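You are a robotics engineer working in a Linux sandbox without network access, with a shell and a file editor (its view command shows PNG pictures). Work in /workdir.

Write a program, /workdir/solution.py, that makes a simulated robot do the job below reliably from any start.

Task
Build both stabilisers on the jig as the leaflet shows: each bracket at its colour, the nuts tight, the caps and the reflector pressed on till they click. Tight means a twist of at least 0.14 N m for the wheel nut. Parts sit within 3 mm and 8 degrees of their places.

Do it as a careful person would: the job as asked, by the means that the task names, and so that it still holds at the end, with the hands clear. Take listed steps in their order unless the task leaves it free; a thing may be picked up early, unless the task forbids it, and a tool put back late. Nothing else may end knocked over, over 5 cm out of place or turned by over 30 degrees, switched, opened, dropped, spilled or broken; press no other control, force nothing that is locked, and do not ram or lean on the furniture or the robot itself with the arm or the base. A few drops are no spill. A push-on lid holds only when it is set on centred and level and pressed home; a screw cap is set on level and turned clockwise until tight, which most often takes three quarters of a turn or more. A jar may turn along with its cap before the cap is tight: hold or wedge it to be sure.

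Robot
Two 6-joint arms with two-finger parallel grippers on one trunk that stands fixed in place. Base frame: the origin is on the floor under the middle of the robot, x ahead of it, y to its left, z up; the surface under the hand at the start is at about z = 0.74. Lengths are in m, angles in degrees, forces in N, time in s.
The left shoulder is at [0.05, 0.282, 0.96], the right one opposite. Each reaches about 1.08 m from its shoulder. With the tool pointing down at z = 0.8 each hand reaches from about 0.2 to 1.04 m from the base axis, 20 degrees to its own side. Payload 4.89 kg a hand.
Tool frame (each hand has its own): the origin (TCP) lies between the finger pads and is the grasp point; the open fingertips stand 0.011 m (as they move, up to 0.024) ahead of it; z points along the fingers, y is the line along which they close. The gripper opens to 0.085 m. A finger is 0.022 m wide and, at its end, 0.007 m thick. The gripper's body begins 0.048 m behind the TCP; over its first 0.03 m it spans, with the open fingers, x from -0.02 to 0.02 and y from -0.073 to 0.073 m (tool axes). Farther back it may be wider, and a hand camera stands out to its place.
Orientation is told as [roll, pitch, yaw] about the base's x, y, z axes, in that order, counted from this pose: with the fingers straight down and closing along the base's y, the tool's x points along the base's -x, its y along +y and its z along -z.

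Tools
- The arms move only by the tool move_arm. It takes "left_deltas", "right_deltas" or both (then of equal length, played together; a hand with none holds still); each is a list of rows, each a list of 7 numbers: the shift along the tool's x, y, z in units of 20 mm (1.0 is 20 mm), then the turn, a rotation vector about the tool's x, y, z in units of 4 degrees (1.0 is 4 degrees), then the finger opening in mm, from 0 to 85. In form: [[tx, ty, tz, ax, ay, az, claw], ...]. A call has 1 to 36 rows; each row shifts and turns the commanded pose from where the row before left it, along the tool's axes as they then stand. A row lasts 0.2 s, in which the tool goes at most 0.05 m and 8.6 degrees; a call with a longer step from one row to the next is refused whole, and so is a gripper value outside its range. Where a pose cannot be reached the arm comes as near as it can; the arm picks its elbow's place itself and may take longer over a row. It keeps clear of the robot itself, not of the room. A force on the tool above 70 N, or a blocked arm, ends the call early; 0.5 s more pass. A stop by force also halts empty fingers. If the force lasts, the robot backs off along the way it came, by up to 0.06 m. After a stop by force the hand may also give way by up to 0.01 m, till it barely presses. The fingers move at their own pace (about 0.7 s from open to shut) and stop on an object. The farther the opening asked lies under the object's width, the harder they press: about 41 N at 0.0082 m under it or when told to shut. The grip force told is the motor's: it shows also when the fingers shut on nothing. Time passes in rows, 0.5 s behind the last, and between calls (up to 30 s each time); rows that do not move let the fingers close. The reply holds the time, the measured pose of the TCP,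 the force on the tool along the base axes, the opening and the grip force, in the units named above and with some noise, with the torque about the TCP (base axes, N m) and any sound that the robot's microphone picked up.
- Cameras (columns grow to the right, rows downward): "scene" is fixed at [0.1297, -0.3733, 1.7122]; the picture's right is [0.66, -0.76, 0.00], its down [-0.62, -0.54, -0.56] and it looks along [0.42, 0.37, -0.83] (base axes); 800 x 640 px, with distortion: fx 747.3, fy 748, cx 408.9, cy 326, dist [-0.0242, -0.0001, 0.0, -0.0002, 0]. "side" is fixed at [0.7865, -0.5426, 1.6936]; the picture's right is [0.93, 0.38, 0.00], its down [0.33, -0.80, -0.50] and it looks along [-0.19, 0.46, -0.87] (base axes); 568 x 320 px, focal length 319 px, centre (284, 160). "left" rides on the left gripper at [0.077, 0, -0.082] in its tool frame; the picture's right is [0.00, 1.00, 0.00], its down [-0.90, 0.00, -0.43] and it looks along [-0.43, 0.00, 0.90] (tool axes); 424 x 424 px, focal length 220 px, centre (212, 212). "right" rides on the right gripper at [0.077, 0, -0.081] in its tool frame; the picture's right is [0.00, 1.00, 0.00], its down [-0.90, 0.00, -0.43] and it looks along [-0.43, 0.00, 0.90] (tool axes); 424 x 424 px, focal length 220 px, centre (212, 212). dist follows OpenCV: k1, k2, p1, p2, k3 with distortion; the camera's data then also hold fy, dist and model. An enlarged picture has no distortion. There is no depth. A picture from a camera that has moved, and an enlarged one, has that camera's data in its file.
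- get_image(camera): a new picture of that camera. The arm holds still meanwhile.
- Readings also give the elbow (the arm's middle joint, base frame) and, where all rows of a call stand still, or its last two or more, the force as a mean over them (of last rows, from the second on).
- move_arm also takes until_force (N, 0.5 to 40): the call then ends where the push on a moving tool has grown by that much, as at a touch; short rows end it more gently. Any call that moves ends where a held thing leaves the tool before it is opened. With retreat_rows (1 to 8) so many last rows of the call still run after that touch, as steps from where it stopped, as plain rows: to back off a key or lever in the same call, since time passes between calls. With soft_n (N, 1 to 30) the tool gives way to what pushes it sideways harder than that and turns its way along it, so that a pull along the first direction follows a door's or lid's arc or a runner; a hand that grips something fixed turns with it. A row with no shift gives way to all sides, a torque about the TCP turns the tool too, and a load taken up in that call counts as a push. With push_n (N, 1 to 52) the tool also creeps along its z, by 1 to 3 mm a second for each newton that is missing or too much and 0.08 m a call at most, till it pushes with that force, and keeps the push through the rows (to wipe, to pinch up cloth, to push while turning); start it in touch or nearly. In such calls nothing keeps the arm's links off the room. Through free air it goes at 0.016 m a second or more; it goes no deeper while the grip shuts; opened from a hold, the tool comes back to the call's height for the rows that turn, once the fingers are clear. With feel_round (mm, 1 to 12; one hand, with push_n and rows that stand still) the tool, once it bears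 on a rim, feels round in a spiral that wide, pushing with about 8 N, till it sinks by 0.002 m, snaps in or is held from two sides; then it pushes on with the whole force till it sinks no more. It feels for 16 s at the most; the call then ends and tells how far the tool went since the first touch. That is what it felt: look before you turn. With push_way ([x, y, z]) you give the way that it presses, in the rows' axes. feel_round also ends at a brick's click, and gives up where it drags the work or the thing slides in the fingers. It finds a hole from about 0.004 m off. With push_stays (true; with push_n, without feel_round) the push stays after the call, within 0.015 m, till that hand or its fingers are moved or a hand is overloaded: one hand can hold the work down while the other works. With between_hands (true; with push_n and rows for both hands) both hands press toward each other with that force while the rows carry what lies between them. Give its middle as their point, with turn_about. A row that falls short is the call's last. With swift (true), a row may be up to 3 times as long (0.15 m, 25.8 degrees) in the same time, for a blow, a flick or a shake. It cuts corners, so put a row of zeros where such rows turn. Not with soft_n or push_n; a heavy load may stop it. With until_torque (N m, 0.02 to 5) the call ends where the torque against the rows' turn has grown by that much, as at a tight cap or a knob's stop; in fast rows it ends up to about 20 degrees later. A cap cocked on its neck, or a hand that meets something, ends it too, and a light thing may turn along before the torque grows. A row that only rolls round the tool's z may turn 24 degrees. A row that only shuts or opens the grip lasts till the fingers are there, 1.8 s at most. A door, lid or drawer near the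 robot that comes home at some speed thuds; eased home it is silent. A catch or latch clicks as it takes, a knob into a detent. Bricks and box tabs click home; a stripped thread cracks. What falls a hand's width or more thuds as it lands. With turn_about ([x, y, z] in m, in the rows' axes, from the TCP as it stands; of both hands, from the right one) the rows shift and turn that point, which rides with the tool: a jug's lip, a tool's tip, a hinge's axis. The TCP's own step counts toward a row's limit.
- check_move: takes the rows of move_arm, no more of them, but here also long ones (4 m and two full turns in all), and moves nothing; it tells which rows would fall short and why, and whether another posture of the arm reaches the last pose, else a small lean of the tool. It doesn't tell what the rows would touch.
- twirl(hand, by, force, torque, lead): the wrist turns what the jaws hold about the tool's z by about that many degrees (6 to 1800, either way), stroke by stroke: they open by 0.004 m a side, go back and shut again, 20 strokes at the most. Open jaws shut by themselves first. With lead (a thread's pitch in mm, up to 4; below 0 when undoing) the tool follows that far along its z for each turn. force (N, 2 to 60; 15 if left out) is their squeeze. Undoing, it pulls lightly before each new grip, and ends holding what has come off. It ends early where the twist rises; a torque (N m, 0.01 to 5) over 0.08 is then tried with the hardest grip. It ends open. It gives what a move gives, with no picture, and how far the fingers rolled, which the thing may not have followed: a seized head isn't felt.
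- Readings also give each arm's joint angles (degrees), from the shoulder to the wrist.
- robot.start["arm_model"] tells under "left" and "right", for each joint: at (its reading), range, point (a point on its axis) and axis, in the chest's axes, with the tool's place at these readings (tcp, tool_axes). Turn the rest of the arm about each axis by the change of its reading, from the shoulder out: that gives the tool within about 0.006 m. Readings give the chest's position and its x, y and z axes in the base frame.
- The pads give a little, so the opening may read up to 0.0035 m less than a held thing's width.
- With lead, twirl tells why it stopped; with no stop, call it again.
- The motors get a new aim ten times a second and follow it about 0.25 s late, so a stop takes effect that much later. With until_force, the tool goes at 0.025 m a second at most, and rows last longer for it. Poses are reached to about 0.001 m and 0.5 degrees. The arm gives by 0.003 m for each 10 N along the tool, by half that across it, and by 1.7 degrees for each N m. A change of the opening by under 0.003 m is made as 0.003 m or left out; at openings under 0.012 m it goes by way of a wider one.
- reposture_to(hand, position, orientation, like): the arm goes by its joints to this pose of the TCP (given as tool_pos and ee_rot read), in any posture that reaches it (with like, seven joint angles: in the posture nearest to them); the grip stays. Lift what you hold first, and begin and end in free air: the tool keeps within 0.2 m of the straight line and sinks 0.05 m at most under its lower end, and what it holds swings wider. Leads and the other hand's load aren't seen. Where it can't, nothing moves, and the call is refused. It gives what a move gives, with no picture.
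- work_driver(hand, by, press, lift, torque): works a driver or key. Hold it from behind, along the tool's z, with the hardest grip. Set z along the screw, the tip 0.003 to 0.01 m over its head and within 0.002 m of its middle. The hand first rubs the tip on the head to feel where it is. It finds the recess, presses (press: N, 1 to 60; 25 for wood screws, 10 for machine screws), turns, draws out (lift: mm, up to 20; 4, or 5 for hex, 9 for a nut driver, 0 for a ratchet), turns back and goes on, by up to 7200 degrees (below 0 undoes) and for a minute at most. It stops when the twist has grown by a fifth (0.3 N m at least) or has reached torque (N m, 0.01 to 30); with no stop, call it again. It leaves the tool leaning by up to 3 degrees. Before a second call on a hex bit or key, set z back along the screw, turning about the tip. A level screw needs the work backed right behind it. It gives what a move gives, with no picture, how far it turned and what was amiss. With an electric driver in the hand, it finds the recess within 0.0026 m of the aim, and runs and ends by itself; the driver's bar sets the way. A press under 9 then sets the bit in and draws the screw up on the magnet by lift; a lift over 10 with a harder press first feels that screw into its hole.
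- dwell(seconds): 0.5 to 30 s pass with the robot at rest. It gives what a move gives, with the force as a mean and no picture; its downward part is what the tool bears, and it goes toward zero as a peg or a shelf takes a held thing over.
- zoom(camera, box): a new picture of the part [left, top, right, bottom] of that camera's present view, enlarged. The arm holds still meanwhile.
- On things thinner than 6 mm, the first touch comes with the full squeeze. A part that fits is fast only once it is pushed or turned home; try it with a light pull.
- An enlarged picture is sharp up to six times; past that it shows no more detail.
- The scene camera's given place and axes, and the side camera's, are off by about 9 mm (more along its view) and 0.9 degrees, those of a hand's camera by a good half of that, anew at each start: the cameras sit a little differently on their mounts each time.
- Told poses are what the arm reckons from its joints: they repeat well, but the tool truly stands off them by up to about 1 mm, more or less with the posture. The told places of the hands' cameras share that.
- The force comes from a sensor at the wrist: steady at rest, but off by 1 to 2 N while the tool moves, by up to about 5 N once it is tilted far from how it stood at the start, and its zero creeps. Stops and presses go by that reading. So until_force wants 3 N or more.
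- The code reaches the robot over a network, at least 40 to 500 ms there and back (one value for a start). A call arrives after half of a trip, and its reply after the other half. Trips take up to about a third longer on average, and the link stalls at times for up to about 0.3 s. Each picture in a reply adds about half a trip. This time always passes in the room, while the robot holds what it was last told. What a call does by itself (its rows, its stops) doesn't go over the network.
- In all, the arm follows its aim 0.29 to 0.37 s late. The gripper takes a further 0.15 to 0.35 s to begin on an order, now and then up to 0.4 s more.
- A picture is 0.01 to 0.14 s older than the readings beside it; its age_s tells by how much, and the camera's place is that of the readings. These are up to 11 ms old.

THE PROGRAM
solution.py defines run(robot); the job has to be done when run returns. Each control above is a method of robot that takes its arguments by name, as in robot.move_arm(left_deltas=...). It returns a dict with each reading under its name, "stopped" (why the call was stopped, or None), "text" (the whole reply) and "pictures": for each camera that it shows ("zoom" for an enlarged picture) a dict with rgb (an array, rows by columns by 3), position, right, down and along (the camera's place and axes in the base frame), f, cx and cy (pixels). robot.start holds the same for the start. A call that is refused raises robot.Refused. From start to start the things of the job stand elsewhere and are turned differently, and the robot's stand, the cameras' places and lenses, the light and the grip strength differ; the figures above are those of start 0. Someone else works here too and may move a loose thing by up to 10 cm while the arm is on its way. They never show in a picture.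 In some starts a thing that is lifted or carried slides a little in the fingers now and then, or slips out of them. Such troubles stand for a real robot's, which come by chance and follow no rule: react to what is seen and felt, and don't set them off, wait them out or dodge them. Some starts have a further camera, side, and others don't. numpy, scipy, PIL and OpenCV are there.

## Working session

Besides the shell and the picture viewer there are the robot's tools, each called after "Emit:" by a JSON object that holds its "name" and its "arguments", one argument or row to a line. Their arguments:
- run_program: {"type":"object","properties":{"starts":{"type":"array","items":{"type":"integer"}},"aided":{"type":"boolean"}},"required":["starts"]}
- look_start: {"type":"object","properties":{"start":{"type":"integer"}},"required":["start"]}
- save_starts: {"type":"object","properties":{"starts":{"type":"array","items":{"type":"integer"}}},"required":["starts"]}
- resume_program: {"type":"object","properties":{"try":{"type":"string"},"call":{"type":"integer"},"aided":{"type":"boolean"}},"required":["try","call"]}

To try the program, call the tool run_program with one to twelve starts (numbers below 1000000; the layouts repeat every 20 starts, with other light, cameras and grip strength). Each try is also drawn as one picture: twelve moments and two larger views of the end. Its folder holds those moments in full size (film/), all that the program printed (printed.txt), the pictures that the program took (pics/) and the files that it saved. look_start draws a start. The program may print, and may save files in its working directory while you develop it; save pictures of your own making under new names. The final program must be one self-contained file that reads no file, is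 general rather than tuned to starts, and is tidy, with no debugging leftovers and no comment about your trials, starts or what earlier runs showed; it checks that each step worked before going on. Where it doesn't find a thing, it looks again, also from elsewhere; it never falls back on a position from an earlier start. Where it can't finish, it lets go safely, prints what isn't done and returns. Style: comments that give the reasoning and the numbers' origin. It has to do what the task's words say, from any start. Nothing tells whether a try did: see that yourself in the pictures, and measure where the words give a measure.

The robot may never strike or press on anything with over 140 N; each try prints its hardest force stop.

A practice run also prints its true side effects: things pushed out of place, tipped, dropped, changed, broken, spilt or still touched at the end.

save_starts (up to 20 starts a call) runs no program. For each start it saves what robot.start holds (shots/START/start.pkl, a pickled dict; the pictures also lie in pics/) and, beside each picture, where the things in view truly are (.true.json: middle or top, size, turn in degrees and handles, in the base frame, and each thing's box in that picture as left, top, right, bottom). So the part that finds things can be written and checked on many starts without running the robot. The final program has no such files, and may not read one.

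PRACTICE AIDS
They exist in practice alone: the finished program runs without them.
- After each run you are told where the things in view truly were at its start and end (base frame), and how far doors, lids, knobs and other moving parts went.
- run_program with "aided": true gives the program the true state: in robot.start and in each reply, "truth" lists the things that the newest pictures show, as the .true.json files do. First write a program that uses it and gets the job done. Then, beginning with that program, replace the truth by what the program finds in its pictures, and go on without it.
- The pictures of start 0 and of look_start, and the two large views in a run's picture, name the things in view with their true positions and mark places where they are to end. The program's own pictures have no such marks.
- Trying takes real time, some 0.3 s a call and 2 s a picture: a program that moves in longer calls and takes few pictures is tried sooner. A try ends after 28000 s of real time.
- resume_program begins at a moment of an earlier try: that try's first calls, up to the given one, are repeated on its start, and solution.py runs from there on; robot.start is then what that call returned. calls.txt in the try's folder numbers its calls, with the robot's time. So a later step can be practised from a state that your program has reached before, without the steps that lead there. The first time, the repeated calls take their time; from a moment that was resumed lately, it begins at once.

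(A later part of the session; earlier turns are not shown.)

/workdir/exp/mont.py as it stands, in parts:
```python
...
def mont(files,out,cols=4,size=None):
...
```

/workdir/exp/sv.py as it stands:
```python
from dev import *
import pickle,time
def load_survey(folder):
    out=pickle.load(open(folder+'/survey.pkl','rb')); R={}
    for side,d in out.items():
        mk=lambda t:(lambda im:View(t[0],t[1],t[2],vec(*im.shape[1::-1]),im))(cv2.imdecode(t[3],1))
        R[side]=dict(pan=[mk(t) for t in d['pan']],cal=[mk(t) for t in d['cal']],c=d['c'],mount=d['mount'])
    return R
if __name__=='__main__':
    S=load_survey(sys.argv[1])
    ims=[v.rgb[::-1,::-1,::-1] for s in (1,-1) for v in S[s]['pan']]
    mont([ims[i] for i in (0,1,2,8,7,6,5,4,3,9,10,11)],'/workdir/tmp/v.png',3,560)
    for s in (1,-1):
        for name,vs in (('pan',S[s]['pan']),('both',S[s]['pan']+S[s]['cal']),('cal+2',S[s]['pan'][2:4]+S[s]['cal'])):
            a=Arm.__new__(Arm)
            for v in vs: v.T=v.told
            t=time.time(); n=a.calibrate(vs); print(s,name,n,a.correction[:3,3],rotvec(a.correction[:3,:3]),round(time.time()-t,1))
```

```bash
cd /workdir/exp; cat > p1.py <<'E'
from sv import *
ims=[]
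for n in (0,3,7,12):
    S=load_survey(glob.glob('/workdir/runs/01[34]_start%d'%n)[0])
    for s in (1,-1):
        v=S[s]['cal'][0]; ims.append(((v.rgb[...,::-1]/255.)**.6*255).astype(np.uint8)); print(S[s]['c'],v.f)
mont(ims,'/workdir/tmp/v.png',4,400)
E
python3 p1.py
```

```text
85.1 713.1
85.1 705.5
85.1 715.3
85.1 704.5
85.2 712.0
85.2 708.2
85.2 712.5
85.2 706.1
```

View /workdir/tmp/v.png

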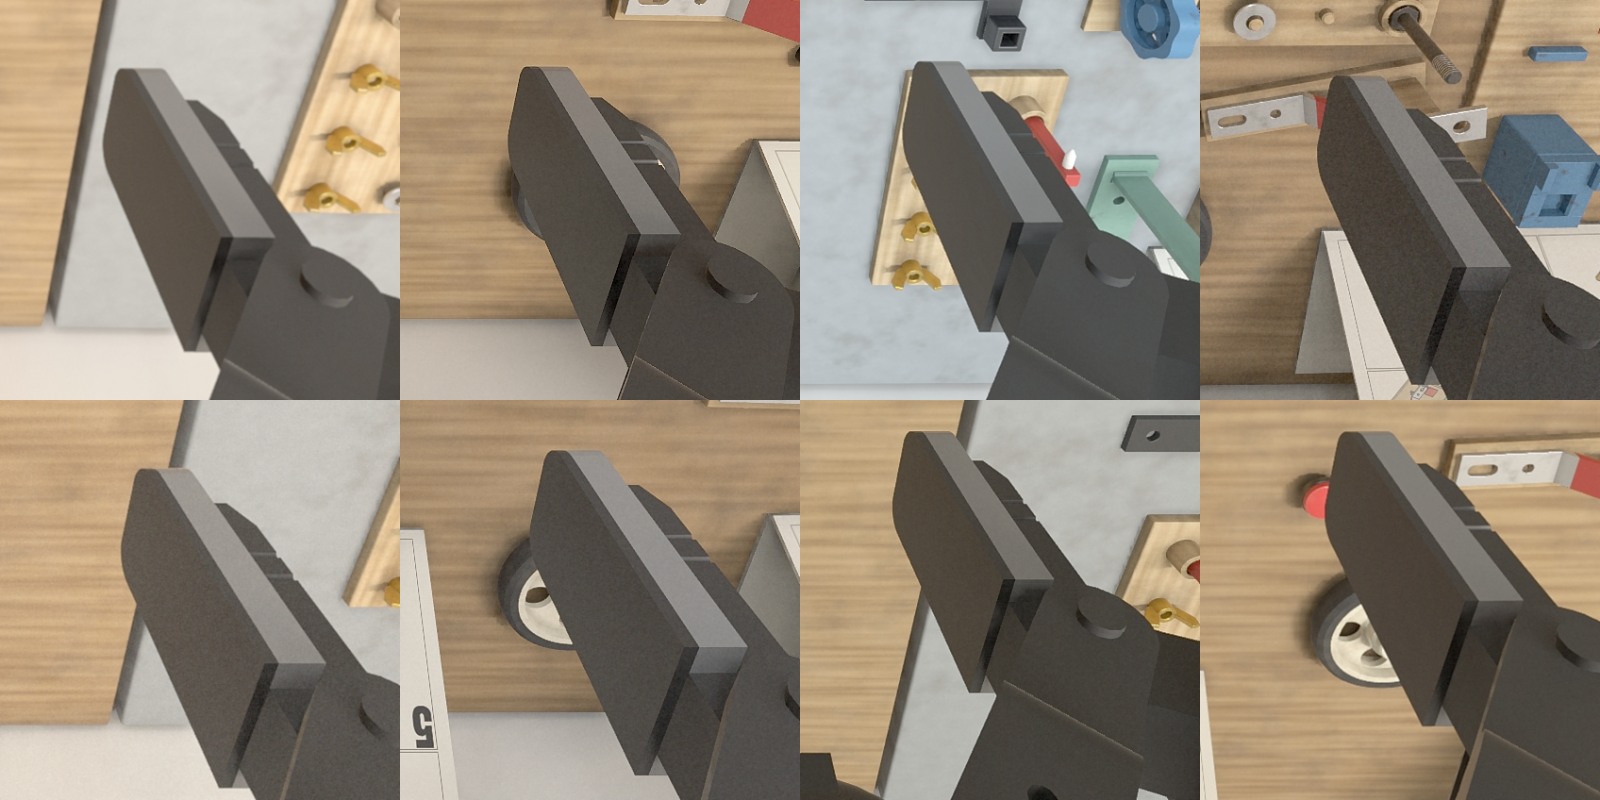

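```bash
cd /workdir && ls src exp runs && wc -l src/*.py
```

```text
exp:
base.py
calib0.py
dev.py
log.sh
m0.py
m1.py
m2.py
m3.py
m4.py
m5.py
mont.py
p1.py
stub0.py
sv.py
t1.py
t2.py
t3.py
v1.py
v2.py
wrap.py

runs:
001_start0
003_start0
004_start0
005_start0
006_start0
007_start0
008_start0
009_start0
010_start0
011_start0
012_start0
012_start5
013_start0
013_start1
013_start2
013_start3
013_start4
013_start5
013_start6
013_start7
013_start8
013_start9
014_start10
014_start11
014_start12
014_start13
014_start14
014_start15
014_start16
014_start17
014_start18
014_start19

src:
a_head.py
b_geom.py
c_shapes.py
d_vision.py
f_arm.py
g_plan.py
h_hands.py
j_job.py
   17 src/a_head.py
  237 src/b_geom.py
  162 src/c_shapes.py
  149 src/d_vision.py
  219 src/f_arm.py
  176 src/g_plan.py
  155 src/h_hands.py
  153 src/j_job.py
 1268 total
```

```bash
cd /workdir && cat src/a_head.py src/b_geom.py src/c_shapes.py
```

```text
"""Build both stabilisers on the jig, in the order of the leaflet.

Every thing on the bench has a model of a few boxes and tubes.  The same model serves to measure
its pose (its edges are fitted to enlarged hand-camera pictures), to tell what it hides, and to keep
the gripper clear of it.  Each step looks, grips, measures the part in the fingers, sets it on by
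feel, and looks again to check.  Lengths are in mm, angles in degrees, poses are 4 x 4 matrices in
the base frame.
"""
import functools
import itertools
from collections import namedtuple

import cv2
import numpy as np
from scipy.optimize import least_squares
from scipy.spatial.transform import Rotation


# ------------------------------------------------------------------------------------ geometry

X, Y, Z = np.eye(3)


def vec(*values):
    return np.array(values, float)


def unit(v):
    return v / np.maximum(np.linalg.norm(v, axis=-1, keepdims=True), 1e-12)


def rot(axis, degrees=1.0):
    """Rotation by the vector axis * degrees."""
    return Rotation.from_rotvec(np.asarray(axis, float) * degrees, degrees=True).as_matrix()


def rotvec(R):
    return Rotation.from_matrix(R).as_rotvec(degrees=True)


def pose(p=(0, 0, 0), R=np.eye(3)):
    T = np.eye(4)
    T[:3, :3], T[:3, 3] = R, p
    return T


def flat_pose(x, y, z, yaw=0.0):
    return pose((x, y, z), rot(Z, yaw))


def inv(T):
    return pose(-T[:3, :3].T @ T[:3, 3], T[:3, :3].T)


def apply(T, points):
    return np.asarray(points, float) @ T[:3, :3].T + T[:3, 3]


def shifted(T, by):
    return pose(T[:3, 3] + by, T[:3, :3])


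def turned(T, R, about):
    """T turned by R (base axes) about a point."""
    return pose(about + R @ (T[:3, 3] - about), R @ T[:3, :3])


def angle(a, b):
    return np.degrees(np.arccos(np.clip(unit(a) @ unit(b), -1, 1)))


def aligning(a, b):
    """The least rotation that takes direction a to direction b."""
    axis = np.cross(a, b)
    if np.linalg.norm(axis) < 1e-9:
        axis = np.cross(a, X if abs(a[0]) < 0.9 else Y)
    return rot(unit(axis), angle(a, b))


def heading(v):
    return np.degrees(np.arctan2(v[1], v[0]))


def way(degrees):
    return vec(np.cos(np.radians(degrees)), np.sin(np.radians(degrees)), 0)


def wrap(degrees, period=360.0):
    return (degrees + period / 2) % period - period / 2


def apart(a, b):
    """Distance seen from above."""
    return np.linalg.norm(np.asarray(a)[..., :2] - np.asarray(b)[..., :2], axis=-1)


def slab(origin, ray, low, high):
    """Ray parameters between which one coordinate lies in low..high."""
    ray = np.where(np.abs(ray) < 1e-9, 1e-9, ray)
    a, b = (low - origin) / ray, (high - origin) / ray
    return np.minimum(a, b), np.maximum(a, b)


SKIN = 0.25  # solids are thinned by this much as screens, so that they don't hide their own edges


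class Box:
    def __init__(self, x, y, z, frame=np.eye(4)):
        low, high = np.sort(np.array([x, y, z], float), axis=1).T
        self.frame, self.half = frame @ pose((low + high) / 2), (high - low) / 2
        self.back = inv(self.frame)

    def distance(self, points):
        d = np.abs(apply(self.back, points)) - self.half
        return np.linalg.norm(np.maximum(d, 0), axis=-1) + np.minimum(d.max(axis=-1), 0)

    def hides(self, points, eye, skin):
        p = apply(self.back, points)
        near, far = slab(p, apply(self.back, eye) - p, skin - self.half, self.half - skin)
        return np.maximum(near.max(axis=1), 0) < np.minimum(far.min(axis=1), 1)

    def corners(self):
        return apply(self.frame, np.array(list(itertools.product((-1, 1), repeat=3))) * self.half)

    def wires(self):
        c = self.corners()
        return [line(c[i], c[i | bit]) for bit in (1, 2, 4) for i in range(8) if not i & bit]

    def skin_points(self, step):
        axes = [np.linspace(-h, h, int(np.ceil(2 * h / step)) + 1) for h in self.half]
        grid = np.stack(np.meshgrid(*axes), axis=-1).reshape(-1, 3)
        return apply(self.frame, grid[(np.abs(grid) > self.half - 1e-6).any(axis=1)])


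class Tube:
    """A hollow or (bore 0) solid cylinder along z; sizes are radii."""

    def __init__(self, bore, radius, z0, z1, at=(0, 0)):
        self.bore, self.radius, self.z0, self.z1, self.at = bore, radius, z0, z1, vec(*at, 0)

    def distance(self, points):
        p = points - self.at
        r = np.hypot(p[..., 0], p[..., 1])
        dr = np.maximum(r - self.radius, self.bore - r) if self.bore else r - self.radius
        dz = np.maximum(p[..., 2] - self.z1, self.z0 - p[..., 2])
        return np.hypot(np.maximum(dr, 0), np.maximum(dz, 0)) + np.minimum(np.maximum(dr, dz), 0)

    def hides(self, points, eye, skin):
        p, ray = points - self.at, eye - points
        a, b = (ray[:, :2] ** 2).sum(axis=1) + 1e-9, (p[:, :2] * ray[:, :2]).sum(axis=1)

        def within(radius):
            root = np.sqrt(np.maximum(b * b - a * ((p[:, :2] ** 2).sum(axis=1) - radius ** 2), 0))
            return (-b - root) / a, (-b + root) / a

        (t0, t1), (s0, s1) = within(self.radius - skin), slab(p[:, 2], ray[:, 2], self.z0 + skin, self.z1 - skin)
        t0, t1 = np.maximum(np.maximum(t0, s0), 0), np.minimum(np.minimum(t1, s1), 1)
        if not self.bore:
            return t0 < t1
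        h0, h1 = within(self.bore + skin)
        return (t0 < t1) & ((t0 < h0) | (t1 > h1))

    def corners(self):
        r = self.radius
        return self.at + np.array(list(itertools.product((-r, r), (-r, r), (self.z0, self.z1))))

    def skin_points(self, step):
        heights = np.linspace(self.z0, self.z1, int(np.ceil((self.z1 - self.z0) / step)) + 1)
        count = max(8, int(2 * np.pi * self.radius / step))
        return np.vstack([circle(self.radius, z, self.at[:2], count)[:, :3] for z in heights])


def line(a, b, step=2.0):
    """Samples of an edge: rows of point and tangent."""
    a, b = np.asarray(a, float), np.asarray(b, float)
    count = max(2, round(np.linalg.norm(b - a) / step))
    points = a + np.outer((np.arange(count) + 0.5) / count, b - a)
    return np.hstack([points, np.tile(unit(b - a), (count, 1))])


def outline(corners, step=2.0):
    return np.vstack([line(a, b, step) for a, b in zip(corners, np.roll(corners, -1, axis=0))])


def rectangle(x, y, z, step=2.0):
    return outline([(x[0], y[0], z), (x[1], y[0], z), (x[1], y[1], z), (x[0], y[1], z)], step)


def circle(radius, z, at=(0, 0), count=40, arc=(0, 360)):
    t = np.radians(arc[0] + (np.arange(count) + 0.5) / count * (arc[1] - arc[0]))
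    c, s = np.cos(t), np.sin(t)
    return np.column_stack([at[0] + radius * c, at[1] + radius * s, z + 0 * t, -s, c, 0 * t])


class Shape:
    """Solids, sharp edges, and barrels (radius, z0, z1) whose outline depends on the viewpoint."""

    def __init__(self, solids, edges=(), barrels=()):
        self.solids, self.barrels = solids, barrels
        self.edges = np.vstack([np.zeros((0, 6)), *edges])
        corners = np.vstack([s.corners() for s in solids])
        self.middle = (corners.min(axis=0) + corners.max(axis=0)) / 2
        self.extent = np.ptp(corners, axis=0)
        self.radius = np.linalg.norm(self.extent) / 2

    def skin(self):
        return np.vstack([s.skin_points(np.clip(self.radius / 8, 3, 6)) for s in self.solids])

    def edges_from(self, eye):
        edges, reach = [self.edges], np.hypot(eye[0], eye[1])
        for radius, z0, z1 in self.barrels:
            if reach > radius:
                for side in (-1, 1):
                    foot = radius * way(heading(eye) + side * np.degrees(np.arccos(radius / reach)))
                    edges.append(line(foot + z0 * Z, foot + z1 * Z, 1.5))
        return np.vstack(edges)


class Body:
    """A shape at a pose."""

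    def __init__(self, kind, T, shape=None):
        self.kind, self.T, self.shape = kind, T, shape or SHAPES[kind]
        self.score = 0.0

    @property
    def middle(self):
        return apply(self.T, self.shape.middle)

    @property
    def axis(self):
        return self.T[:3, 2]

    def outline(self):
        """A few points around it, to frame a picture."""
        return apply(self.T, self.shape.skin[::7])

    def at(self, T):
        return Body(self.kind, T, self.shape)

    def distance(self, points):
        local = apply(inv(self.T), points)
        return np.min([s.distance(local) for s in self.shape.solids], axis=0)

    def hides(self, points, eye, skin=SKIN):
        rays, to_middle = unit(points - eye), self.middle - eye
        hidden = np.linalg.norm(np.cross(rays, to_middle), axis=1) < self.shape.radius + abs(skin)
        if hidden.any():
            back = inv(self.T)
            local, local_eye = apply(back, points[hidden]), apply(back, eye)
            hidden[hidden] = np.any([s.hides(local, local_eye, skin) for s in self.shape.solids], axis=0)
        return hidden


# ------------------------------------------------------------------------------------ the things on the bench
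# All sizes were measured in enlarged pictures from several sides.  A part's z axis points up when it
# is mounted, and its origin lies on that axis in its lowest face unless said otherwise.

TABLE = 740.0
BOLT_LENGTH, BOLT_HEAD, SHANK = 70.0, 6.4, 5.0
STATION_Y = 75.0  # the two pockets lie this far to either side of the jig's origin
BLOCK_TOP, POCKET_FLOOR = 55.0, 48.4  # over the table
PLATE, STEP_DOWN = 4.0, 40.0  # thickness of a bracket, and how much lower its foot lies
REFLECTOR_X = -110.0  # the small hole in the red bracket's foot


def hexagon(flats, z):
    return outline([flats / np.sqrt(3) * way(a) + z * Z for a in range(0, 360, 60)], 1.5)


def ring_shape(bore, radius, height):
    edges = [circle(r, z) for r in (bore, radius) for z in (0, height)]
    return Shape([Tube(bore, radius, 0, height)], edges, [(radius, 0.5, height - 0.5)] if height > 5 else [])


def hex_solids(flats, z0, z1):
    """Three crossed boxes make a hexagonal prism with its corners on the x axis."""
    side = flats / np.sqrt(3) / 2
    return [Box((-side, side), (-flats / 2, flats / 2), (z0, z1), flat_pose(0, 0, 0, a)) for a in (0, 60, 120)]


def bolt_shape():
    tip = BOLT_LENGTH - 1.4  # the chamfer begins here
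    return Shape([*hex_solids(17, 0, BOLT_HEAD), Tube(0, 4.9, 0, tip), Tube(0, 3.6, 0, BOLT_LENGTH)],
                 [hexagon(17, BOLT_HEAD), circle(4.85, tip)], [(4.85, BOLT_HEAD + 1, tip - 1)])


def nut_shape():
    corners = [17 / np.sqrt(3) * way(a) for a in range(0, 360, 60)]
    walls = [Box((-4.9, 4.9), (5.4, 8.5), (0, 10), flat_pose(0, 0, 0, a)) for a in range(0, 360, 60)]
    return Shape([Tube(5.4, 8.5, 0, 10), *walls],
                 [hexagon(17, 0), hexagon(17, 10), circle(5.5, 0, count=30), circle(5.5, 10, count=30),
                  *(line(c, c + 10 * Z) for c in corners)])


def wheel_shape():
    solids = [Tube(7.8, 16, 0, 30), Tube(7.8, 20, 0, 22), Tube(20, 46, 8, 14), Tube(45.7, 57, 0, 21), Tube(50, 62.3, 4, 16.6)]
    return Shape(solids, [circle(7.8, 30), circle(16, 30, count=60), circle(51, 21, count=120),
                          circle(45.7, 21, count=60), circle(62.2, 16.6, count=90)], [(16, 23, 29)])


def cap_shape():
    return Shape([Tube(16, 19.5, 0, 21), Tube(0, 18, 20, 24.5), Tube(0, 10, 24, 27)],
                 [circle(18.05, 24.5, count=60), circle(19.45, 0, count=60)], [(19.5, 1, 21)])


def reflector_shape():
    """Origin under the disc, where the stem begins."""
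    return Shape([Tube(0, 15.9, 0, 4.8), Tube(0, 14.9, 4, 8.9), Tube(0, 3.6, -7, 0)],
                 [circle(15.9, 0.2, count=50), circle(14.95, 5, count=50), circle(14.85, 8.9, count=50), circle(3.5, -6.9, count=12)],
                 [(16, 0.5, 4.5), (15, 5.5, 8.5), (3.6, -6, -1)])


SLOPE = pose((-90.6, 0, PLATE - STEP_DOWN), rot(Y, -45))  # on the bracket's upper face, x up the slope


def bracket_shape(small_hole):
    """Origin under the bolt hole; the foot lies towards -x."""
    top, foot, length = PLATE, PLATE - STEP_DOWN, STEP_DOWN * np.sqrt(2)
    solids = [Box((-50.6, 16), (-13, 13), (0, top)), Box((-158, -90.6), (-13, 13), (foot - PLATE, foot)),
              Box((0, length), (-13, 13), (-PLATE, 0), SLOPE)]
    side = [(16, top), (-50.6, top), (-90.6, foot), (-158, foot)]
    edges = [outline([(x, 13, z) for x, z in side] + [(x, -13, z) for x, z in side[::-1]], 3), circle(5.55, top, count=30),
             circle(5, foot, (-147, 0), 12, (90, 270)), circle(5, foot, (-136.2, 0), 12, (-90, 90))]
    edges += [line(apply(SLOPE, (x, -13, 0)), apply(SLOPE, (x, 13, 0)), 1.5) for x in (10.2, 46.8)]  # the band
    edges += [circle(4, foot, (REFLECTOR_X, 0), 20)] if small_hole else []
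    return Shape(solids, edges)


def stand_shape():
    """The wooden rest of a bracket; origin on the table under the bolt hole of a bracket that lies on it."""
    block = Box((-41, -7), (-9, 9), (8, 48))
    return Shape([Box((-162, -2), (-20, 20), (0, 8)), block], [rectangle((-162, -2), (-20, 20), 8, 3), *block.wires()])


def jig_shape():
    """Origin on the table midway between the pockets, x away from the rails."""
    solids, edges = [Box((-165, 28), (-119, 119), (0, 8))], [rectangle((-165, 28), (-119, 119), 8, 6)]
    for side in (1, -1):
        y, top = side * STATION_Y, BLOCK_TOP
        width = (y - 21, y + 21)
        solids += [Box((-40, 22), width, (8, POCKET_FLOOR)), Box((-40, -10.6), width, (8, top)), Box((10.6, 22), width, (8, top))]
        edges += [rectangle((-40, 22), width, top), rectangle((-40, 22), width, 8), rectangle((-150, -110), (19 * side, 49 * side), 8)]
        edges += [line((x, y - 8.8, top), (x, y + 8.8, top), 1) for x in (-10.6, 10.6)]
        for s in (1, -1):
            solids += [Box((-10.6, 10.6), (y + 8.8 * s, y + 21 * s), (8, top - 1.5)),
                       Box((-10.6, 10.6), (y + 10.3 * s, y + 21 * s), (8, top)),
                       Box((-40, -20), (y + 13.5 * s, y + 21 * s), (top, top + 4)),
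                       Box((-40, -20), (y + 15.6 * s, y + 21 * s), (top, top + 6))]
            edges += [rectangle((-40, -20), (y + 15.6 * s, y + 21 * s), top + 6), line((-10, y + 10.3 * s, top), (10, y + 10.3 * s, top))]
            edges += [line((x, y + 21 * s, 8), (x, y + 21 * s, top)) for x in (-40, 22)]
        for x in (-151, -95.5):  # the rails under the bracket's foot
            solids.append(Box((x - 4, x + 4), (y - 18.5, y + 18.5), (8, 15)))
            edges.append(rectangle((x - 4, x + 4), (y - 18.5, y + 18.5), 13))
        solids += [Tube(0, 6, 8, 12, (x, 109 * side)) for x in (-153, 16)]  # screw heads
    return Shape(solids, edges)


# What a parts board holds, and where: x runs outwards along it, y (mirrored on the right) towards the robot.
KIT_PLACES = [("bolt", 0, 0, 10), ("washer", 100, 0, 18), ("washer", 0, 52, 18), ("nut", 50, 52, 18)]
SOCKET = vec(150, -52, 16)  # on the right board: it holds the reflector upright by its stem


def kit_shape(side):
    """Origin on the table under the bolt."""
    x, y = (-23, 174), (-25 * side, 77 * side)
    solids = [Box(x, y, (0, 10)), Tube(10.5, 14.5, 10, 16), Tube(0, 4, 10, 16, (50, 0)), Tube(0, 4, 10, 16, (150, 0))]
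    for _, px, py, _ in KIT_PLACES[1:]:
        solids += [Tube(0, 7.5, 10, 18, (px, py * side)), Tube(0, 4, 18, 24, (px, py * side))]
    if side < 0:
        solids.append(Tube(4.2, 8.5, 10, SOCKET[2], SOCKET[:2]))
    return Shape(solids, [rectangle(x, y, 10, 3), circle(14.5, 16), circle(10.5, 16)])


SHAPES = {
    "bolt": bolt_shape(), "nut": nut_shape(), "wheel": wheel_shape(), "cap": cap_shape(), "reflector": reflector_shape(),
    "washer": ring_shape(5.9, 14, 2), "spacer": ring_shape(6, 9.9, 12), "bush": ring_shape(5.4, 7.45, 31),
    "green bracket": bracket_shape(False), "red bracket": bracket_shape(True), "stand": stand_shape(),
    "jig": jig_shape(), "left board": kit_shape(1), "right board": kit_shape(-1),
}


# ------------------------------------------------------------------------------------ the gripper

PAD_HALF, PAD_LENGTH, PAD_THICK = 11.0, 37.5, 7.5


def fingertip(opening):
    """How far the fingertips stand ahead of the TCP: the links are 57.5 long, 37 out and 44 ahead when open."""
    return 11 - 44 + np.sqrt(57.5 ** 2 - (37 - (85.4 - opening) / 2) ** 2)


def link(a, b, half_width, half_thick):
    """A box between two points (y, z) of the plane in which the fingers close."""
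    a, b = vec(0, *a), vec(0, *b)
    return Box((-half_width, half_width), (-half_thick, half_thick), (-half_thick, np.linalg.norm(b - a) + half_thick),
               pose(a, aligning(Z, b - a)))


@functools.lru_cache(None)
def gripper_shape(opening, whole=True):
    """Pads, their backing, the links and the palm; the whole also has the wrist, a plug and the camera."""
    tip, y = fingertip(opening), opening / 2
    swing = np.arctan2(37, 44) - np.arctan2(y - 5.7, tip + 33)
    knuckle = (30.6 + 31.8 * np.cos(swing - 0.13), -83.5 + 31.8 * np.sin(swing - 0.13))
    solids = [Box((-PAD_HALF, PAD_HALF), (s * y, s * (y + PAD_THICK)), (tip - PAD_LENGTH, tip)) for s in (1, -1)]
    solids += [Box((-7.5, 7.5), (s * (y + PAD_THICK), s * (y + 13)), (tip - PAD_LENGTH, tip - 6.5)) for s in (1, -1)]
    for s in (1, -1):
        solids += [link((s * (y + 7.5), tip - 44.5), (s * (y + 25.5), tip - 51), 13.5, 6.5),
                   link((s * (y + 7.5), tip - 44.5), (s * 13.2, -77.5), 19.5, 6),
                   link((s * (y + 25.5), tip - 51), (s * knuckle[0], knuckle[1]), 13.5, 6.5)]
    solids += [Box((-16, 16), (-30, 30), (-70, -48)), Box((-20, 20), (-40, 40), (-100, -62))]
    if whole:
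        solids += [Tube(0, 39, -240, -95), Box((-56, -30), (-14, 14), (-128, -86)), Box((30, 100), (-14, 14), (-128, -82))]
    return Shape(solids)
```

```bash
cd /workdir && cat src/d_vision.py src/f_arm.py
```

```text
# ------------------------------------------------------------------------------------ fitting models to pictures

class View:
    """A picture with its camera pose (x right, y down, z along) and the gripper as it then stood."""

    def __init__(self, T, f, centre, size, rgb=None):
        self.T, self.told, self.f, self.centre, self.size, self.rgb = T, T, f, centre, size, rgb
        self.screens, self._slopes = [], {}

    @classmethod
    def of(cls, picture):
        axes = Rotation.from_matrix(np.column_stack([picture["right"], picture["down"], picture["along"]]))
        return cls(pose(1000 * vec(*picture["position"]), axes.as_matrix()), picture["f"],
                   vec(picture["cx"], picture["cy"]), vec(*picture["rgb"].shape[1::-1]), picture["rgb"])

    @property
    def eye(self):
        return self.T[:3, 3]

    def project(self, points):
        """Pixel coordinates as array indices (the told centre counts from the picture's corner)."""
        p = (np.asarray(points) - self.eye) @ self.T[:3, :3]
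        return self.f * p[..., :2] / np.maximum(p[..., 2:], 1.0) + self.centre - 0.5

    def rays(self, pixels):
        xy = (np.asarray(pixels, float) + 0.5 - self.centre) / self.f
        return unit(np.concatenate([xy, np.ones_like(xy[..., :1])], axis=-1) @ self.T[:3, :3].T)

    def at_height(self, pixels, z):
        rays = self.rays(pixels)
        return self.eye + rays * (z - self.eye[2]) / np.minimum(rays[..., 2:], -1e-3)

    def scale(self, point):
        """Pixels per mm at a point."""
        return self.f / max((point - self.eye) @ self.T[:3, 2], 20.0)

    def shows(self, points, screens=(), border=4):
        pixels = self.project(points)
        seen = ((pixels > border) & (pixels < self.size - 1 - border)).all(axis=1)
        for body in (*self.screens, *screens):
            if seen.any():
                seen[seen] = ~body.hides(points[seen], self.eye, -0.5)
        return seen

    def sample(self, image, pixels):
        grid = np.asarray(pixels, np.float32).reshape(-1, 2)
        padded = np.vstack([grid, np.zeros((-len(grid) % 256 or 256, 2), np.float32)]).reshape(-1, 256, 2)
        values = cv2.remap(image, padded, None, cv2.INTER_LINEAR, borderMode=cv2.BORDER_REPLICATE)
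        return values.reshape(-1, *image.shape[2:])[:len(grid)].reshape(*np.shape(pixels)[:-1], *image.shape[2:])

    def contrast(self, pixels, normals, blur):
        """Height of the colour step across the normals, in grey levels, less that along them."""
        if blur not in self._slopes:
            rgb = cv2.GaussianBlur(self.rgb.astype(np.float32), (0, 0), blur)
            # Steps in hue count double: wood grain and shadows mostly change the brightness alone.
            mix = np.float32([[1 / 3, 1 / 3, 1 / 3], [0.8, -0.8, 0], [0.4, 0.4, -0.8]])
            image = cv2.transform(rgb, mix) * np.float32(2.5 * np.hypot(blur, 1.0))
            self._slopes[blur] = [cv2.Sobel(image, -1, dx, 1 - dx, scale=1 / 8) for dx in (1, 0)]
        gx, gy = (self.sample(g, pixels) for g in self._slopes[blur])
        nx, ny = normals[..., :1], normals[..., 1:]
        across, along = np.linalg.norm(gx * nx + gy * ny, axis=-1), np.linalg.norm(gx * ny - gy * nx, axis=-1)
        return np.maximum(across - along, 0)


def visible_edges(body, view, screens=()):
    """Edge samples (body frame) that the view should show."""
    edges = body.shape.edges_from(apply(inv(body.T), view.eye))
    points = apply(body.T, edges[:, :3])
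    # An edge that points at the camera has no direction in the picture.
    keep = np.linalg.norm(np.cross(edges[:, 3:] @ body.T[:3, :3].T, unit(points - view.eye)), axis=1) > 0.2
    keep &= view.shows(points, screens) & ~body.hides(points, view.eye)
    return edges[keep]


def drawn(T, edges, view):
    """Base-frame points, pixels and picture normals of edge samples."""
    points = apply(T, edges[:, :3])
    pixels = view.project(points)
    tangents = unit(view.project(points + 0.1 * edges[:, 3:] @ T[:3, :3].T) - pixels)
    return points, pixels, tangents[:, ::-1] * (1, -1)


STEP_CONTRAST = 14.0  # grey levels; wood grain stays under it, the outline of a part is mostly several times that


def nearest_steps(view, pixels, normals, reach):
    """For each sample, the offset (pixels) of the best colour step within reach and a weight from 0 to 1."""
    blur = 1.0 if reach < 7 else 2.0 if reach < 20 else 4.0
    offsets = np.arange(-np.ceil(reach / blur * 1.5) - 1, np.ceil(reach / blur * 1.5) + 2) * blur / 1.5
    c = view.contrast(pixels[:, None] + offsets[:, None] * normals[:, None], normals[:, None], blur)
    left, mid, right = c[:, :-2], c[:, 1:-1], c[:, 2:]
    weight = np.where((mid > left) & (mid >= right), mid ** 2 / (mid ** 2 + STEP_CONTRAST ** 2), 0)
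    rank = weight * mid ** 0.25 * np.exp(-(offsets[1:-1] / reach) ** 2)
    best = np.arange(len(c)), rank.argmax(axis=1)
    fine = 0.5 * (left - right)[best] / np.minimum((left - 2 * mid + right)[best], -1e-6)
    return offsets[1:-1][best[1]] + np.clip(fine, -1, 1) * blur / 1.5, weight[best]


def agreement(body, views, screens=()):
    """Share of the body's visible edges that the pictures bear out, to 0.3 mm or a pixel or so."""
    hits = []
    for view in views:
        _, pixels, normals = drawn(body.T, visible_edges(body, view, screens), view)
        if len(pixels):
            slack = max(1.2, 0.3 * view.scale(body.middle))
            offset, weight = nearest_steps(view, pixels, normals, 1.5 * slack)
            hits.append(weight * np.exp(-0.5 * (offset / slack) ** 2))
    hits = np.concatenate(hits) if hits else ()
    return float(np.mean(hits)) if len(hits) > 15 else 0.0


def refine(body, views, spread, screens=(), reach=3.0, axes=np.eye(3), prior=None):
    """The body moved so that its edges lie on the colour steps within `reach` mm.

    spread: how far it may be off the prior pose, as three shifts and three turns along `axes`."""
    T, prior = body.T, body.T if prior is None else prior
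    spread, middle = np.maximum(np.asarray(spread, float), 1e-3), body.shape.middle
    for span in [r for r in reach * 0.55 ** np.arange(6) if r > 0.7] + [0.6]:
        seen = [(view, visible_edges(body.at(T), view, screens)) for view in views]
        for _ in range(2):
            centre, rows, gaps, weights, slacks = apply(T, middle), [], [], [], []
            for view, edges in seen:
                if len(edges) < 4:
                    continue
                points, pixels, normals = drawn(T, edges, view)
                scale = view.scale(centre)
                span_px = max(span * scale, 2.0)
                offset, weight = nearest_steps(view, pixels, normals, span_px)
                slope = np.column_stack([((view.project(points + 0.1 * a) - pixels) * normals).sum(axis=1) * 10
                                         for a in np.eye(3)])
                rows.append(np.hstack([slope @ axes, np.radians(np.cross(points - centre, slope)) @ axes]))
                gaps.append(offset)
                # Errors of neighbouring samples go together, so each counts as good to 0.6 mm or 1.5 pixels only.
                weights.append(weight / max(0.6 * scale, 1.5) ** 2)
                slacks.append(np.full(len(offset), 0.3 * span_px))
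            if not rows:
                break
            J, gap, weight, slack = np.vstack(rows), *map(np.concatenate, (gaps, weights, slacks))
            off = np.concatenate([(centre - apply(prior, middle)) @ axes, rotvec(T[:3, :3] @ prior[:3, :3].T) @ axes])
            step = np.zeros(6)
            for robust in (3, 2, 1, 1, 1):
                w = weight / (1 + ((gap - J @ step) / (robust * slack)) ** 2) ** 2
                step = np.linalg.solve(J.T * w @ J + np.diag(spread ** -2), J.T * w @ gap - off / spread ** 2)
            T = shifted(turned(T, rot(axes @ step[3:]), centre), axes @ step[:3])
    fitted = body.at(T)
    fitted.score = agreement(fitted, views, screens)
    return fitted


# ------------------------------------------------------------------------------------ an arm and its camera

DOWN = np.diag([-1.0, 1.0, -1.0])  # the tool's axes at roll, pitch and yaw 0
ROW_SHIFT, ROW_TURN, MAX_ROWS = 46.0, 8.2, 36  # a row may go 50 mm and 8.6 degrees


class Trouble(Exception):
    """A step went wrong; it calls for a new look and another go."""


def tool_pose(p, yaw=0.0, z_axis=-Z):
    return pose(p, aligning(-Z, z_axis) @ rot(Z, yaw) @ DOWN)


def blend(A, B, share):
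    return pose(A[:3, 3] + share * (B[:3, 3] - A[:3, 3]), A[:3, :3] @ rot(rotvec(A[:3, :3].T @ B[:3, :3]), share))


class Arm:
    def __init__(self, robot, name):
        self.robot, self.name, self.side = robot, name, 1 if name == "left" else -1
        self.read(robot.start)
        self.aim, self.aim_readings, self.claw = self.T, 4, round(min(self.opening, 85.0))
        self.part, self.in_hand, self.width = None, None, 0.0  # what it holds, its pose in the tool frame, its width
        self.lens = View.of(robot.start["pictures"][name])
        self.mount, self.correction = inv(self.T) @ self.lens.told, np.eye(4)
        # Link lengths of this six-joint arm, from the joint axes that the robot tells.
        model, chest = robot.start["arm_model"][name], 1000 * vec(*robot.start["chest position"])
        points, axes = 1000 * np.array(model["point"]) + chest, np.array(model["axis"])
        tcp = 1000 * vec(*model["tcp"]) + chest
        self.shoulder, self.roll_limit = points[0], model["range"][6][1]
        self.hand_length = np.linalg.norm(np.cross(points[5] - tcp, axes[5]))
        wrist = tcp - self.hand_length * self.T[:3, 2]
        self.offset = (wrist - self.shoulder) @ axes[1]
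        self.knuckle = np.linalg.norm(np.cross(wrist - points[4], axes[4]))
        self.span = sum(np.linalg.norm(np.cross(points[j] - points[i], axes[1])) for i, j in ((1, 3), (3, 4)))

    def read(self, reply):
        roll_pitch_yaw = Rotation.from_euler("xyz", reply[f"{self.name}_ee_rot"], degrees=True)
        self.T = pose(1000 * vec(*reply[f"{self.name}_tool_pos"]), roll_pitch_yaw.as_matrix() @ DOWN)
        self.force, self.squeeze = vec(*reply[f"{self.name}_wrist_force"]), reply[f"{self.name}_finger_force"]
        self.opening, self.reply = 1000 * reply[f"{self.name}_grip_width"], reply

    # Kinematics

    def bearing(self, wrist):
        """Heading of the plane in which the arm bends."""
        d = wrist - self.shoulder
        return heading(d) - np.degrees(np.arcsin(np.clip(self.offset / np.hypot(d[0], d[1]), -1, 1)))

    def joints(self, T):
        """For a tool pose: the wrist's middle, the fifth axis, and the axis about which the arm bends."""
        wrist = T[:3, 3] - self.hand_length * T[:3, 2]
        across = way(self.bearing(wrist) + 90)
        return wrist, unit(np.cross(T[:3, 2], across)), across

    def posture(self, T):
        """For a tool pose: mm of reach to spare, and how far the hand is rolled from its middle position."""
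        wrist, fifth, across = self.joints(T)
        stretch = np.linalg.norm(np.cross(wrist - self.knuckle * fifth - self.shoulder, across))
        return min(self.span - stretch, stretch - 190), np.degrees(np.arctan2(-fifth @ T[:3, 1], -fifth @ T[:3, 0]))

    def reaches(self, T, spare=3.0):
        left, roll = self.posture(T)
        return left > spare and abs(roll) < self.roll_limit - 5

    def strain(self, T):
        """Cost of a pose: a stretched arm is less exact, and a long roll takes time."""
        left, roll = self.posture(T)
        return (roll / 140) ** 2 + max(0, 1 - left / 50)

    def drawn_in(self, T):
        """The pose, pulled towards the shoulder as far as it takes to reach it."""
        for _ in range(40):
            if self.posture(T)[0] > 6 or apart(T[:3, 3], self.shoulder) < 500:
                break
            T = shifted(T, 8 * way(heading(self.shoulder - T[:3, 3])))
        return T

    def links(self, T):
        """Balls (x, y, z, radius) that hold the wrist joints; the forearm only rises from there."""
        wrist, fifth, across = self.joints(T)
        knuckle = wrist - self.knuckle * fifth
        return np.insert([wrist + 25 * fifth, wrist, knuckle, knuckle - self.offset * across], 3, 62, axis=1)

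    def between(self, A, B, step=ROW_SHIFT):
        """Poses one row apart from A to B.  The hand turns the way that the last joint allows."""
        ends = []
        for T in (A, B):
            lean = aligning(-Z, T[:3, 2])
            expected = self.bearing(T[:3, 3] - self.hand_length * T[:3, 2]) + self.posture(T)[1]
            ends.append([*T[:3, 3], *rotvec(lean), expected + wrap(heading(lean.T @ T[:3, 1]) - 90 - expected)])
        count = max(1, int(np.ceil(np.linalg.norm(B[:3, 3] - A[:3, 3]) / step)))
        while True:
            poses = [pose(e[:3], rot(e[3:6]) @ rot(Z, e[6]) @ DOWN) for e in np.linspace(*ends, count + 1)]
            turn = max(np.linalg.norm(rotvec(a[:3, :3].T @ b[:3, :3])) for a, b in zip(poses, poses[1:]))
            if turn <= ROW_TURN:
                return poses[1:]
            count = max(count + 1, int(count * min(turn / ROW_TURN, 10)))

    # Motion

    def play(self, poses, claw=None, **options):
        """Run through poses, one row each.  Returns why the arm was stopped, or None."""
        self.claw = self.claw if claw is None else float(np.clip(claw, 0, 85))
        for first in range(0, len(poses), MAX_ROWS):
            rows = []
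            for T in poses[first:first + MAX_ROWS]:
                step, self.aim = inv(self.aim) @ T, T
                rows.append([*map(float, step[:3, 3] / 20), *map(float, rotvec(step[:3, :3]) / 4), self.claw])
            self.read(self.robot.move_arm(**{f"{self.name}_deltas": rows}, **options))
            # Rows count from the commanded pose, which is not told.  After a stop or a creep it is
            # taken from the reading; as joints stick by some 0.5 mm, later readings are averaged in.
            if self.reply["stopped"] or "push_n" in options or np.linalg.norm(self.aim[:3, 3] - self.T[:3, 3]) > 12:
                self.aim, self.aim_readings = self.T, 0
            elif not options and self.aim_readings < 6 and np.linalg.norm(self.force) < 5:
                self.aim_readings += 1
                self.aim = blend(self.aim, self.T, 1 / self.aim_readings)
            if self.part and (self.opening < self.width - 3.5 or self.squeeze < 5):
                raise Trouble(f"the {self.part.kind} slipped out of the fingers")
            if self.reply["stopped"]:
                break
        return self.reply["stopped"]

    def move(self, T, step=ROW_SHIFT, claw=None, **options):
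        return self.play(self.between(self.aim, T, step), claw, **options)

    def feel(self, legs, force=5.0):
        """Go along legs of (shift, mm per row) until a touch.  A stop acts 0.25 s late, hence the short rows."""
        poses = [self.aim]
        for shift, step in legs:
            poses += self.between(poses[-1], shifted(poses[-1], shift), step)
        return self.play(poses[1:], until_force=force)

    def settle(self, T, within=0.2):
        """Bring the tool, as read, onto a pose: the joints stick, so the aim has to lead them a little."""
        for _ in range(3):
            miss = T[:3, 3] - self.T[:3, 3]
            if np.hypot(miss[0], miss[1]) < within:
                break
            self.play([shifted(self.aim, np.clip(miss, -1.5, 1.5))], until_force=8)

    def grip(self, claw):
        self.play([self.aim], claw)

    # Pictures

    def fingers(self, T):
        return Body("gripper", T, gripper_shape(round(self.opening), whole=False))

    def load(self, T):
        """What the hand holds, if anything, with the tool at T."""
        return [self.part.at(T @ self.in_hand)] if self.part else []

    def preview(self, T):
        """The view that the camera would have with the tool at T."""
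        view = View(T @ self.mount @ self.correction, self.lens.f, self.lens.centre, self.lens.size)
        view.screens = [self.fingers(T), *self.load(T)]
        return view

    def zoom(self, box):
        view = View.of(self.robot.zoom(camera=self.name, box=[float(b) for b in box])["pictures"]["zoom"])
        self.T = view.told @ inv(self.mount)  # newer than the last reading, after which the arm still settled
        view.T, view.screens = view.told @ self.correction, [self.fingers(self.T), *self.load(self.T)]
        return view

    def picture(self, points=None, margin=0.0):
        """A picture of everything in view, or enlarged (six times at most) to show points with a margin in mm."""
        view, size = self.preview(self.T), self.lens.size
        if points is None:
            return self.zoom([0, 0, *size])
        pixels = view.project(points)
        half = np.ptp(pixels, axis=0).max() / 2 + margin * view.scale(points.mean(axis=0))
        half = np.clip(half, size.min() / 12, size.min() / 2)
        middle = np.clip((pixels.min(axis=0) + pixels.max(axis=0)) / 2, half, size - half)
        return self.zoom(np.clip([*(middle - half), *(middle + half)], 0, np.tile(size, 2)))

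    def panorama(self):
        """The two thirds of the view that the fingers leave free, put together from six threefold enlargements."""
        whole, (width, height) = self.picture(), self.lens.size.astype(int)
        rgb = cv2.resize(whole.rgb, None, fx=3, fy=3)[:2 * height]
        for row, column in itertools.product(range(2), range(3)):
            tile = self.zoom(vec(column * width, row * height, (column + 1) * width, (row + 1) * height) / 3).rgb
            place = rgb[row * height:(row + 1) * height, column * width:(column + 1) * width]
            place[:] = np.clip(tile * (place.mean(axis=(0, 1)) / tile.mean(axis=(0, 1))), 0, 255)  # each has its own exposure
        view = View(whole.T, 3 * whole.f, 3 * whole.centre, vec(3 * width, 2 * height), rgb)
        view.told, view.screens = whole.told, whole.screens
        return view

    def calibrate(self, views):
        """Find how the camera sits off its told place: rays to the same bit of texture must meet."""
        sift, features, pairs = cv2.SIFT_create(1200, contrastThreshold=0.012), [], []
        for view in views:
            keys, descriptors = sift.detectAndCompute(cv2.cvtColor(view.rgb, cv2.COLOR_RGB2GRAY), None)
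            features.append((np.array([k.pt for k in keys]) - 0.25, descriptors))  # SIFT's doubling shifts by 1/4 pixel
        for (a, (pa, da)), (b, (pb, db)) in itertools.combinations(zip(views, features), 2):
            if min(len(pa), len(pb)) < 10 or np.linalg.norm(a.eye - b.eye) < 20:
                continue
            matches = [m for m, other in cv2.BFMatcher().knnMatch(da, db, k=2) if m.distance < 0.75 * other.distance]
            ua, ub = pa[[m.queryIdx for m in matches]], pb[[m.trainIdx for m in matches]]
            # Only texture near the table's height: that leaves out the fingers and wrong matches.
            near = apart(a.at_height(ua, TABLE + 5), b.at_height(ub, TABLE + 5)) < 22
            pairs.append((a, a.rays(ua[near]) @ a.T[:3, :3], b, b.rays(ub[near]) @ b.T[:3, :3]))

        def misses(x):
            correction, out = pose(x[:3], rot(x[3:])), []
            for a, ra, b, rb in pairs:
                A, B = a.told @ correction, b.told @ correction
                out.append(np.cross(ra @ A[:3, :3].T, rb @ B[:3, :3].T) @ unit(B[:3, 3] - A[:3, 3]) * a.f)
            return np.concatenate([*out, x / vec(20, 20, 20, 2, 2, 2)])

        rough = least_squares(misses, np.zeros(6), loss="cauchy", f_scale=2.0)
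        fit = least_squares(misses, rough.x, loss="cauchy", f_scale=0.3)
        self.correction = pose(fit.x[:3], rot(fit.x[3:]))
        for view in views:
            view.T = view.told @ self.correction
        return int((np.abs(fit.fun) < 0.5).sum())
```

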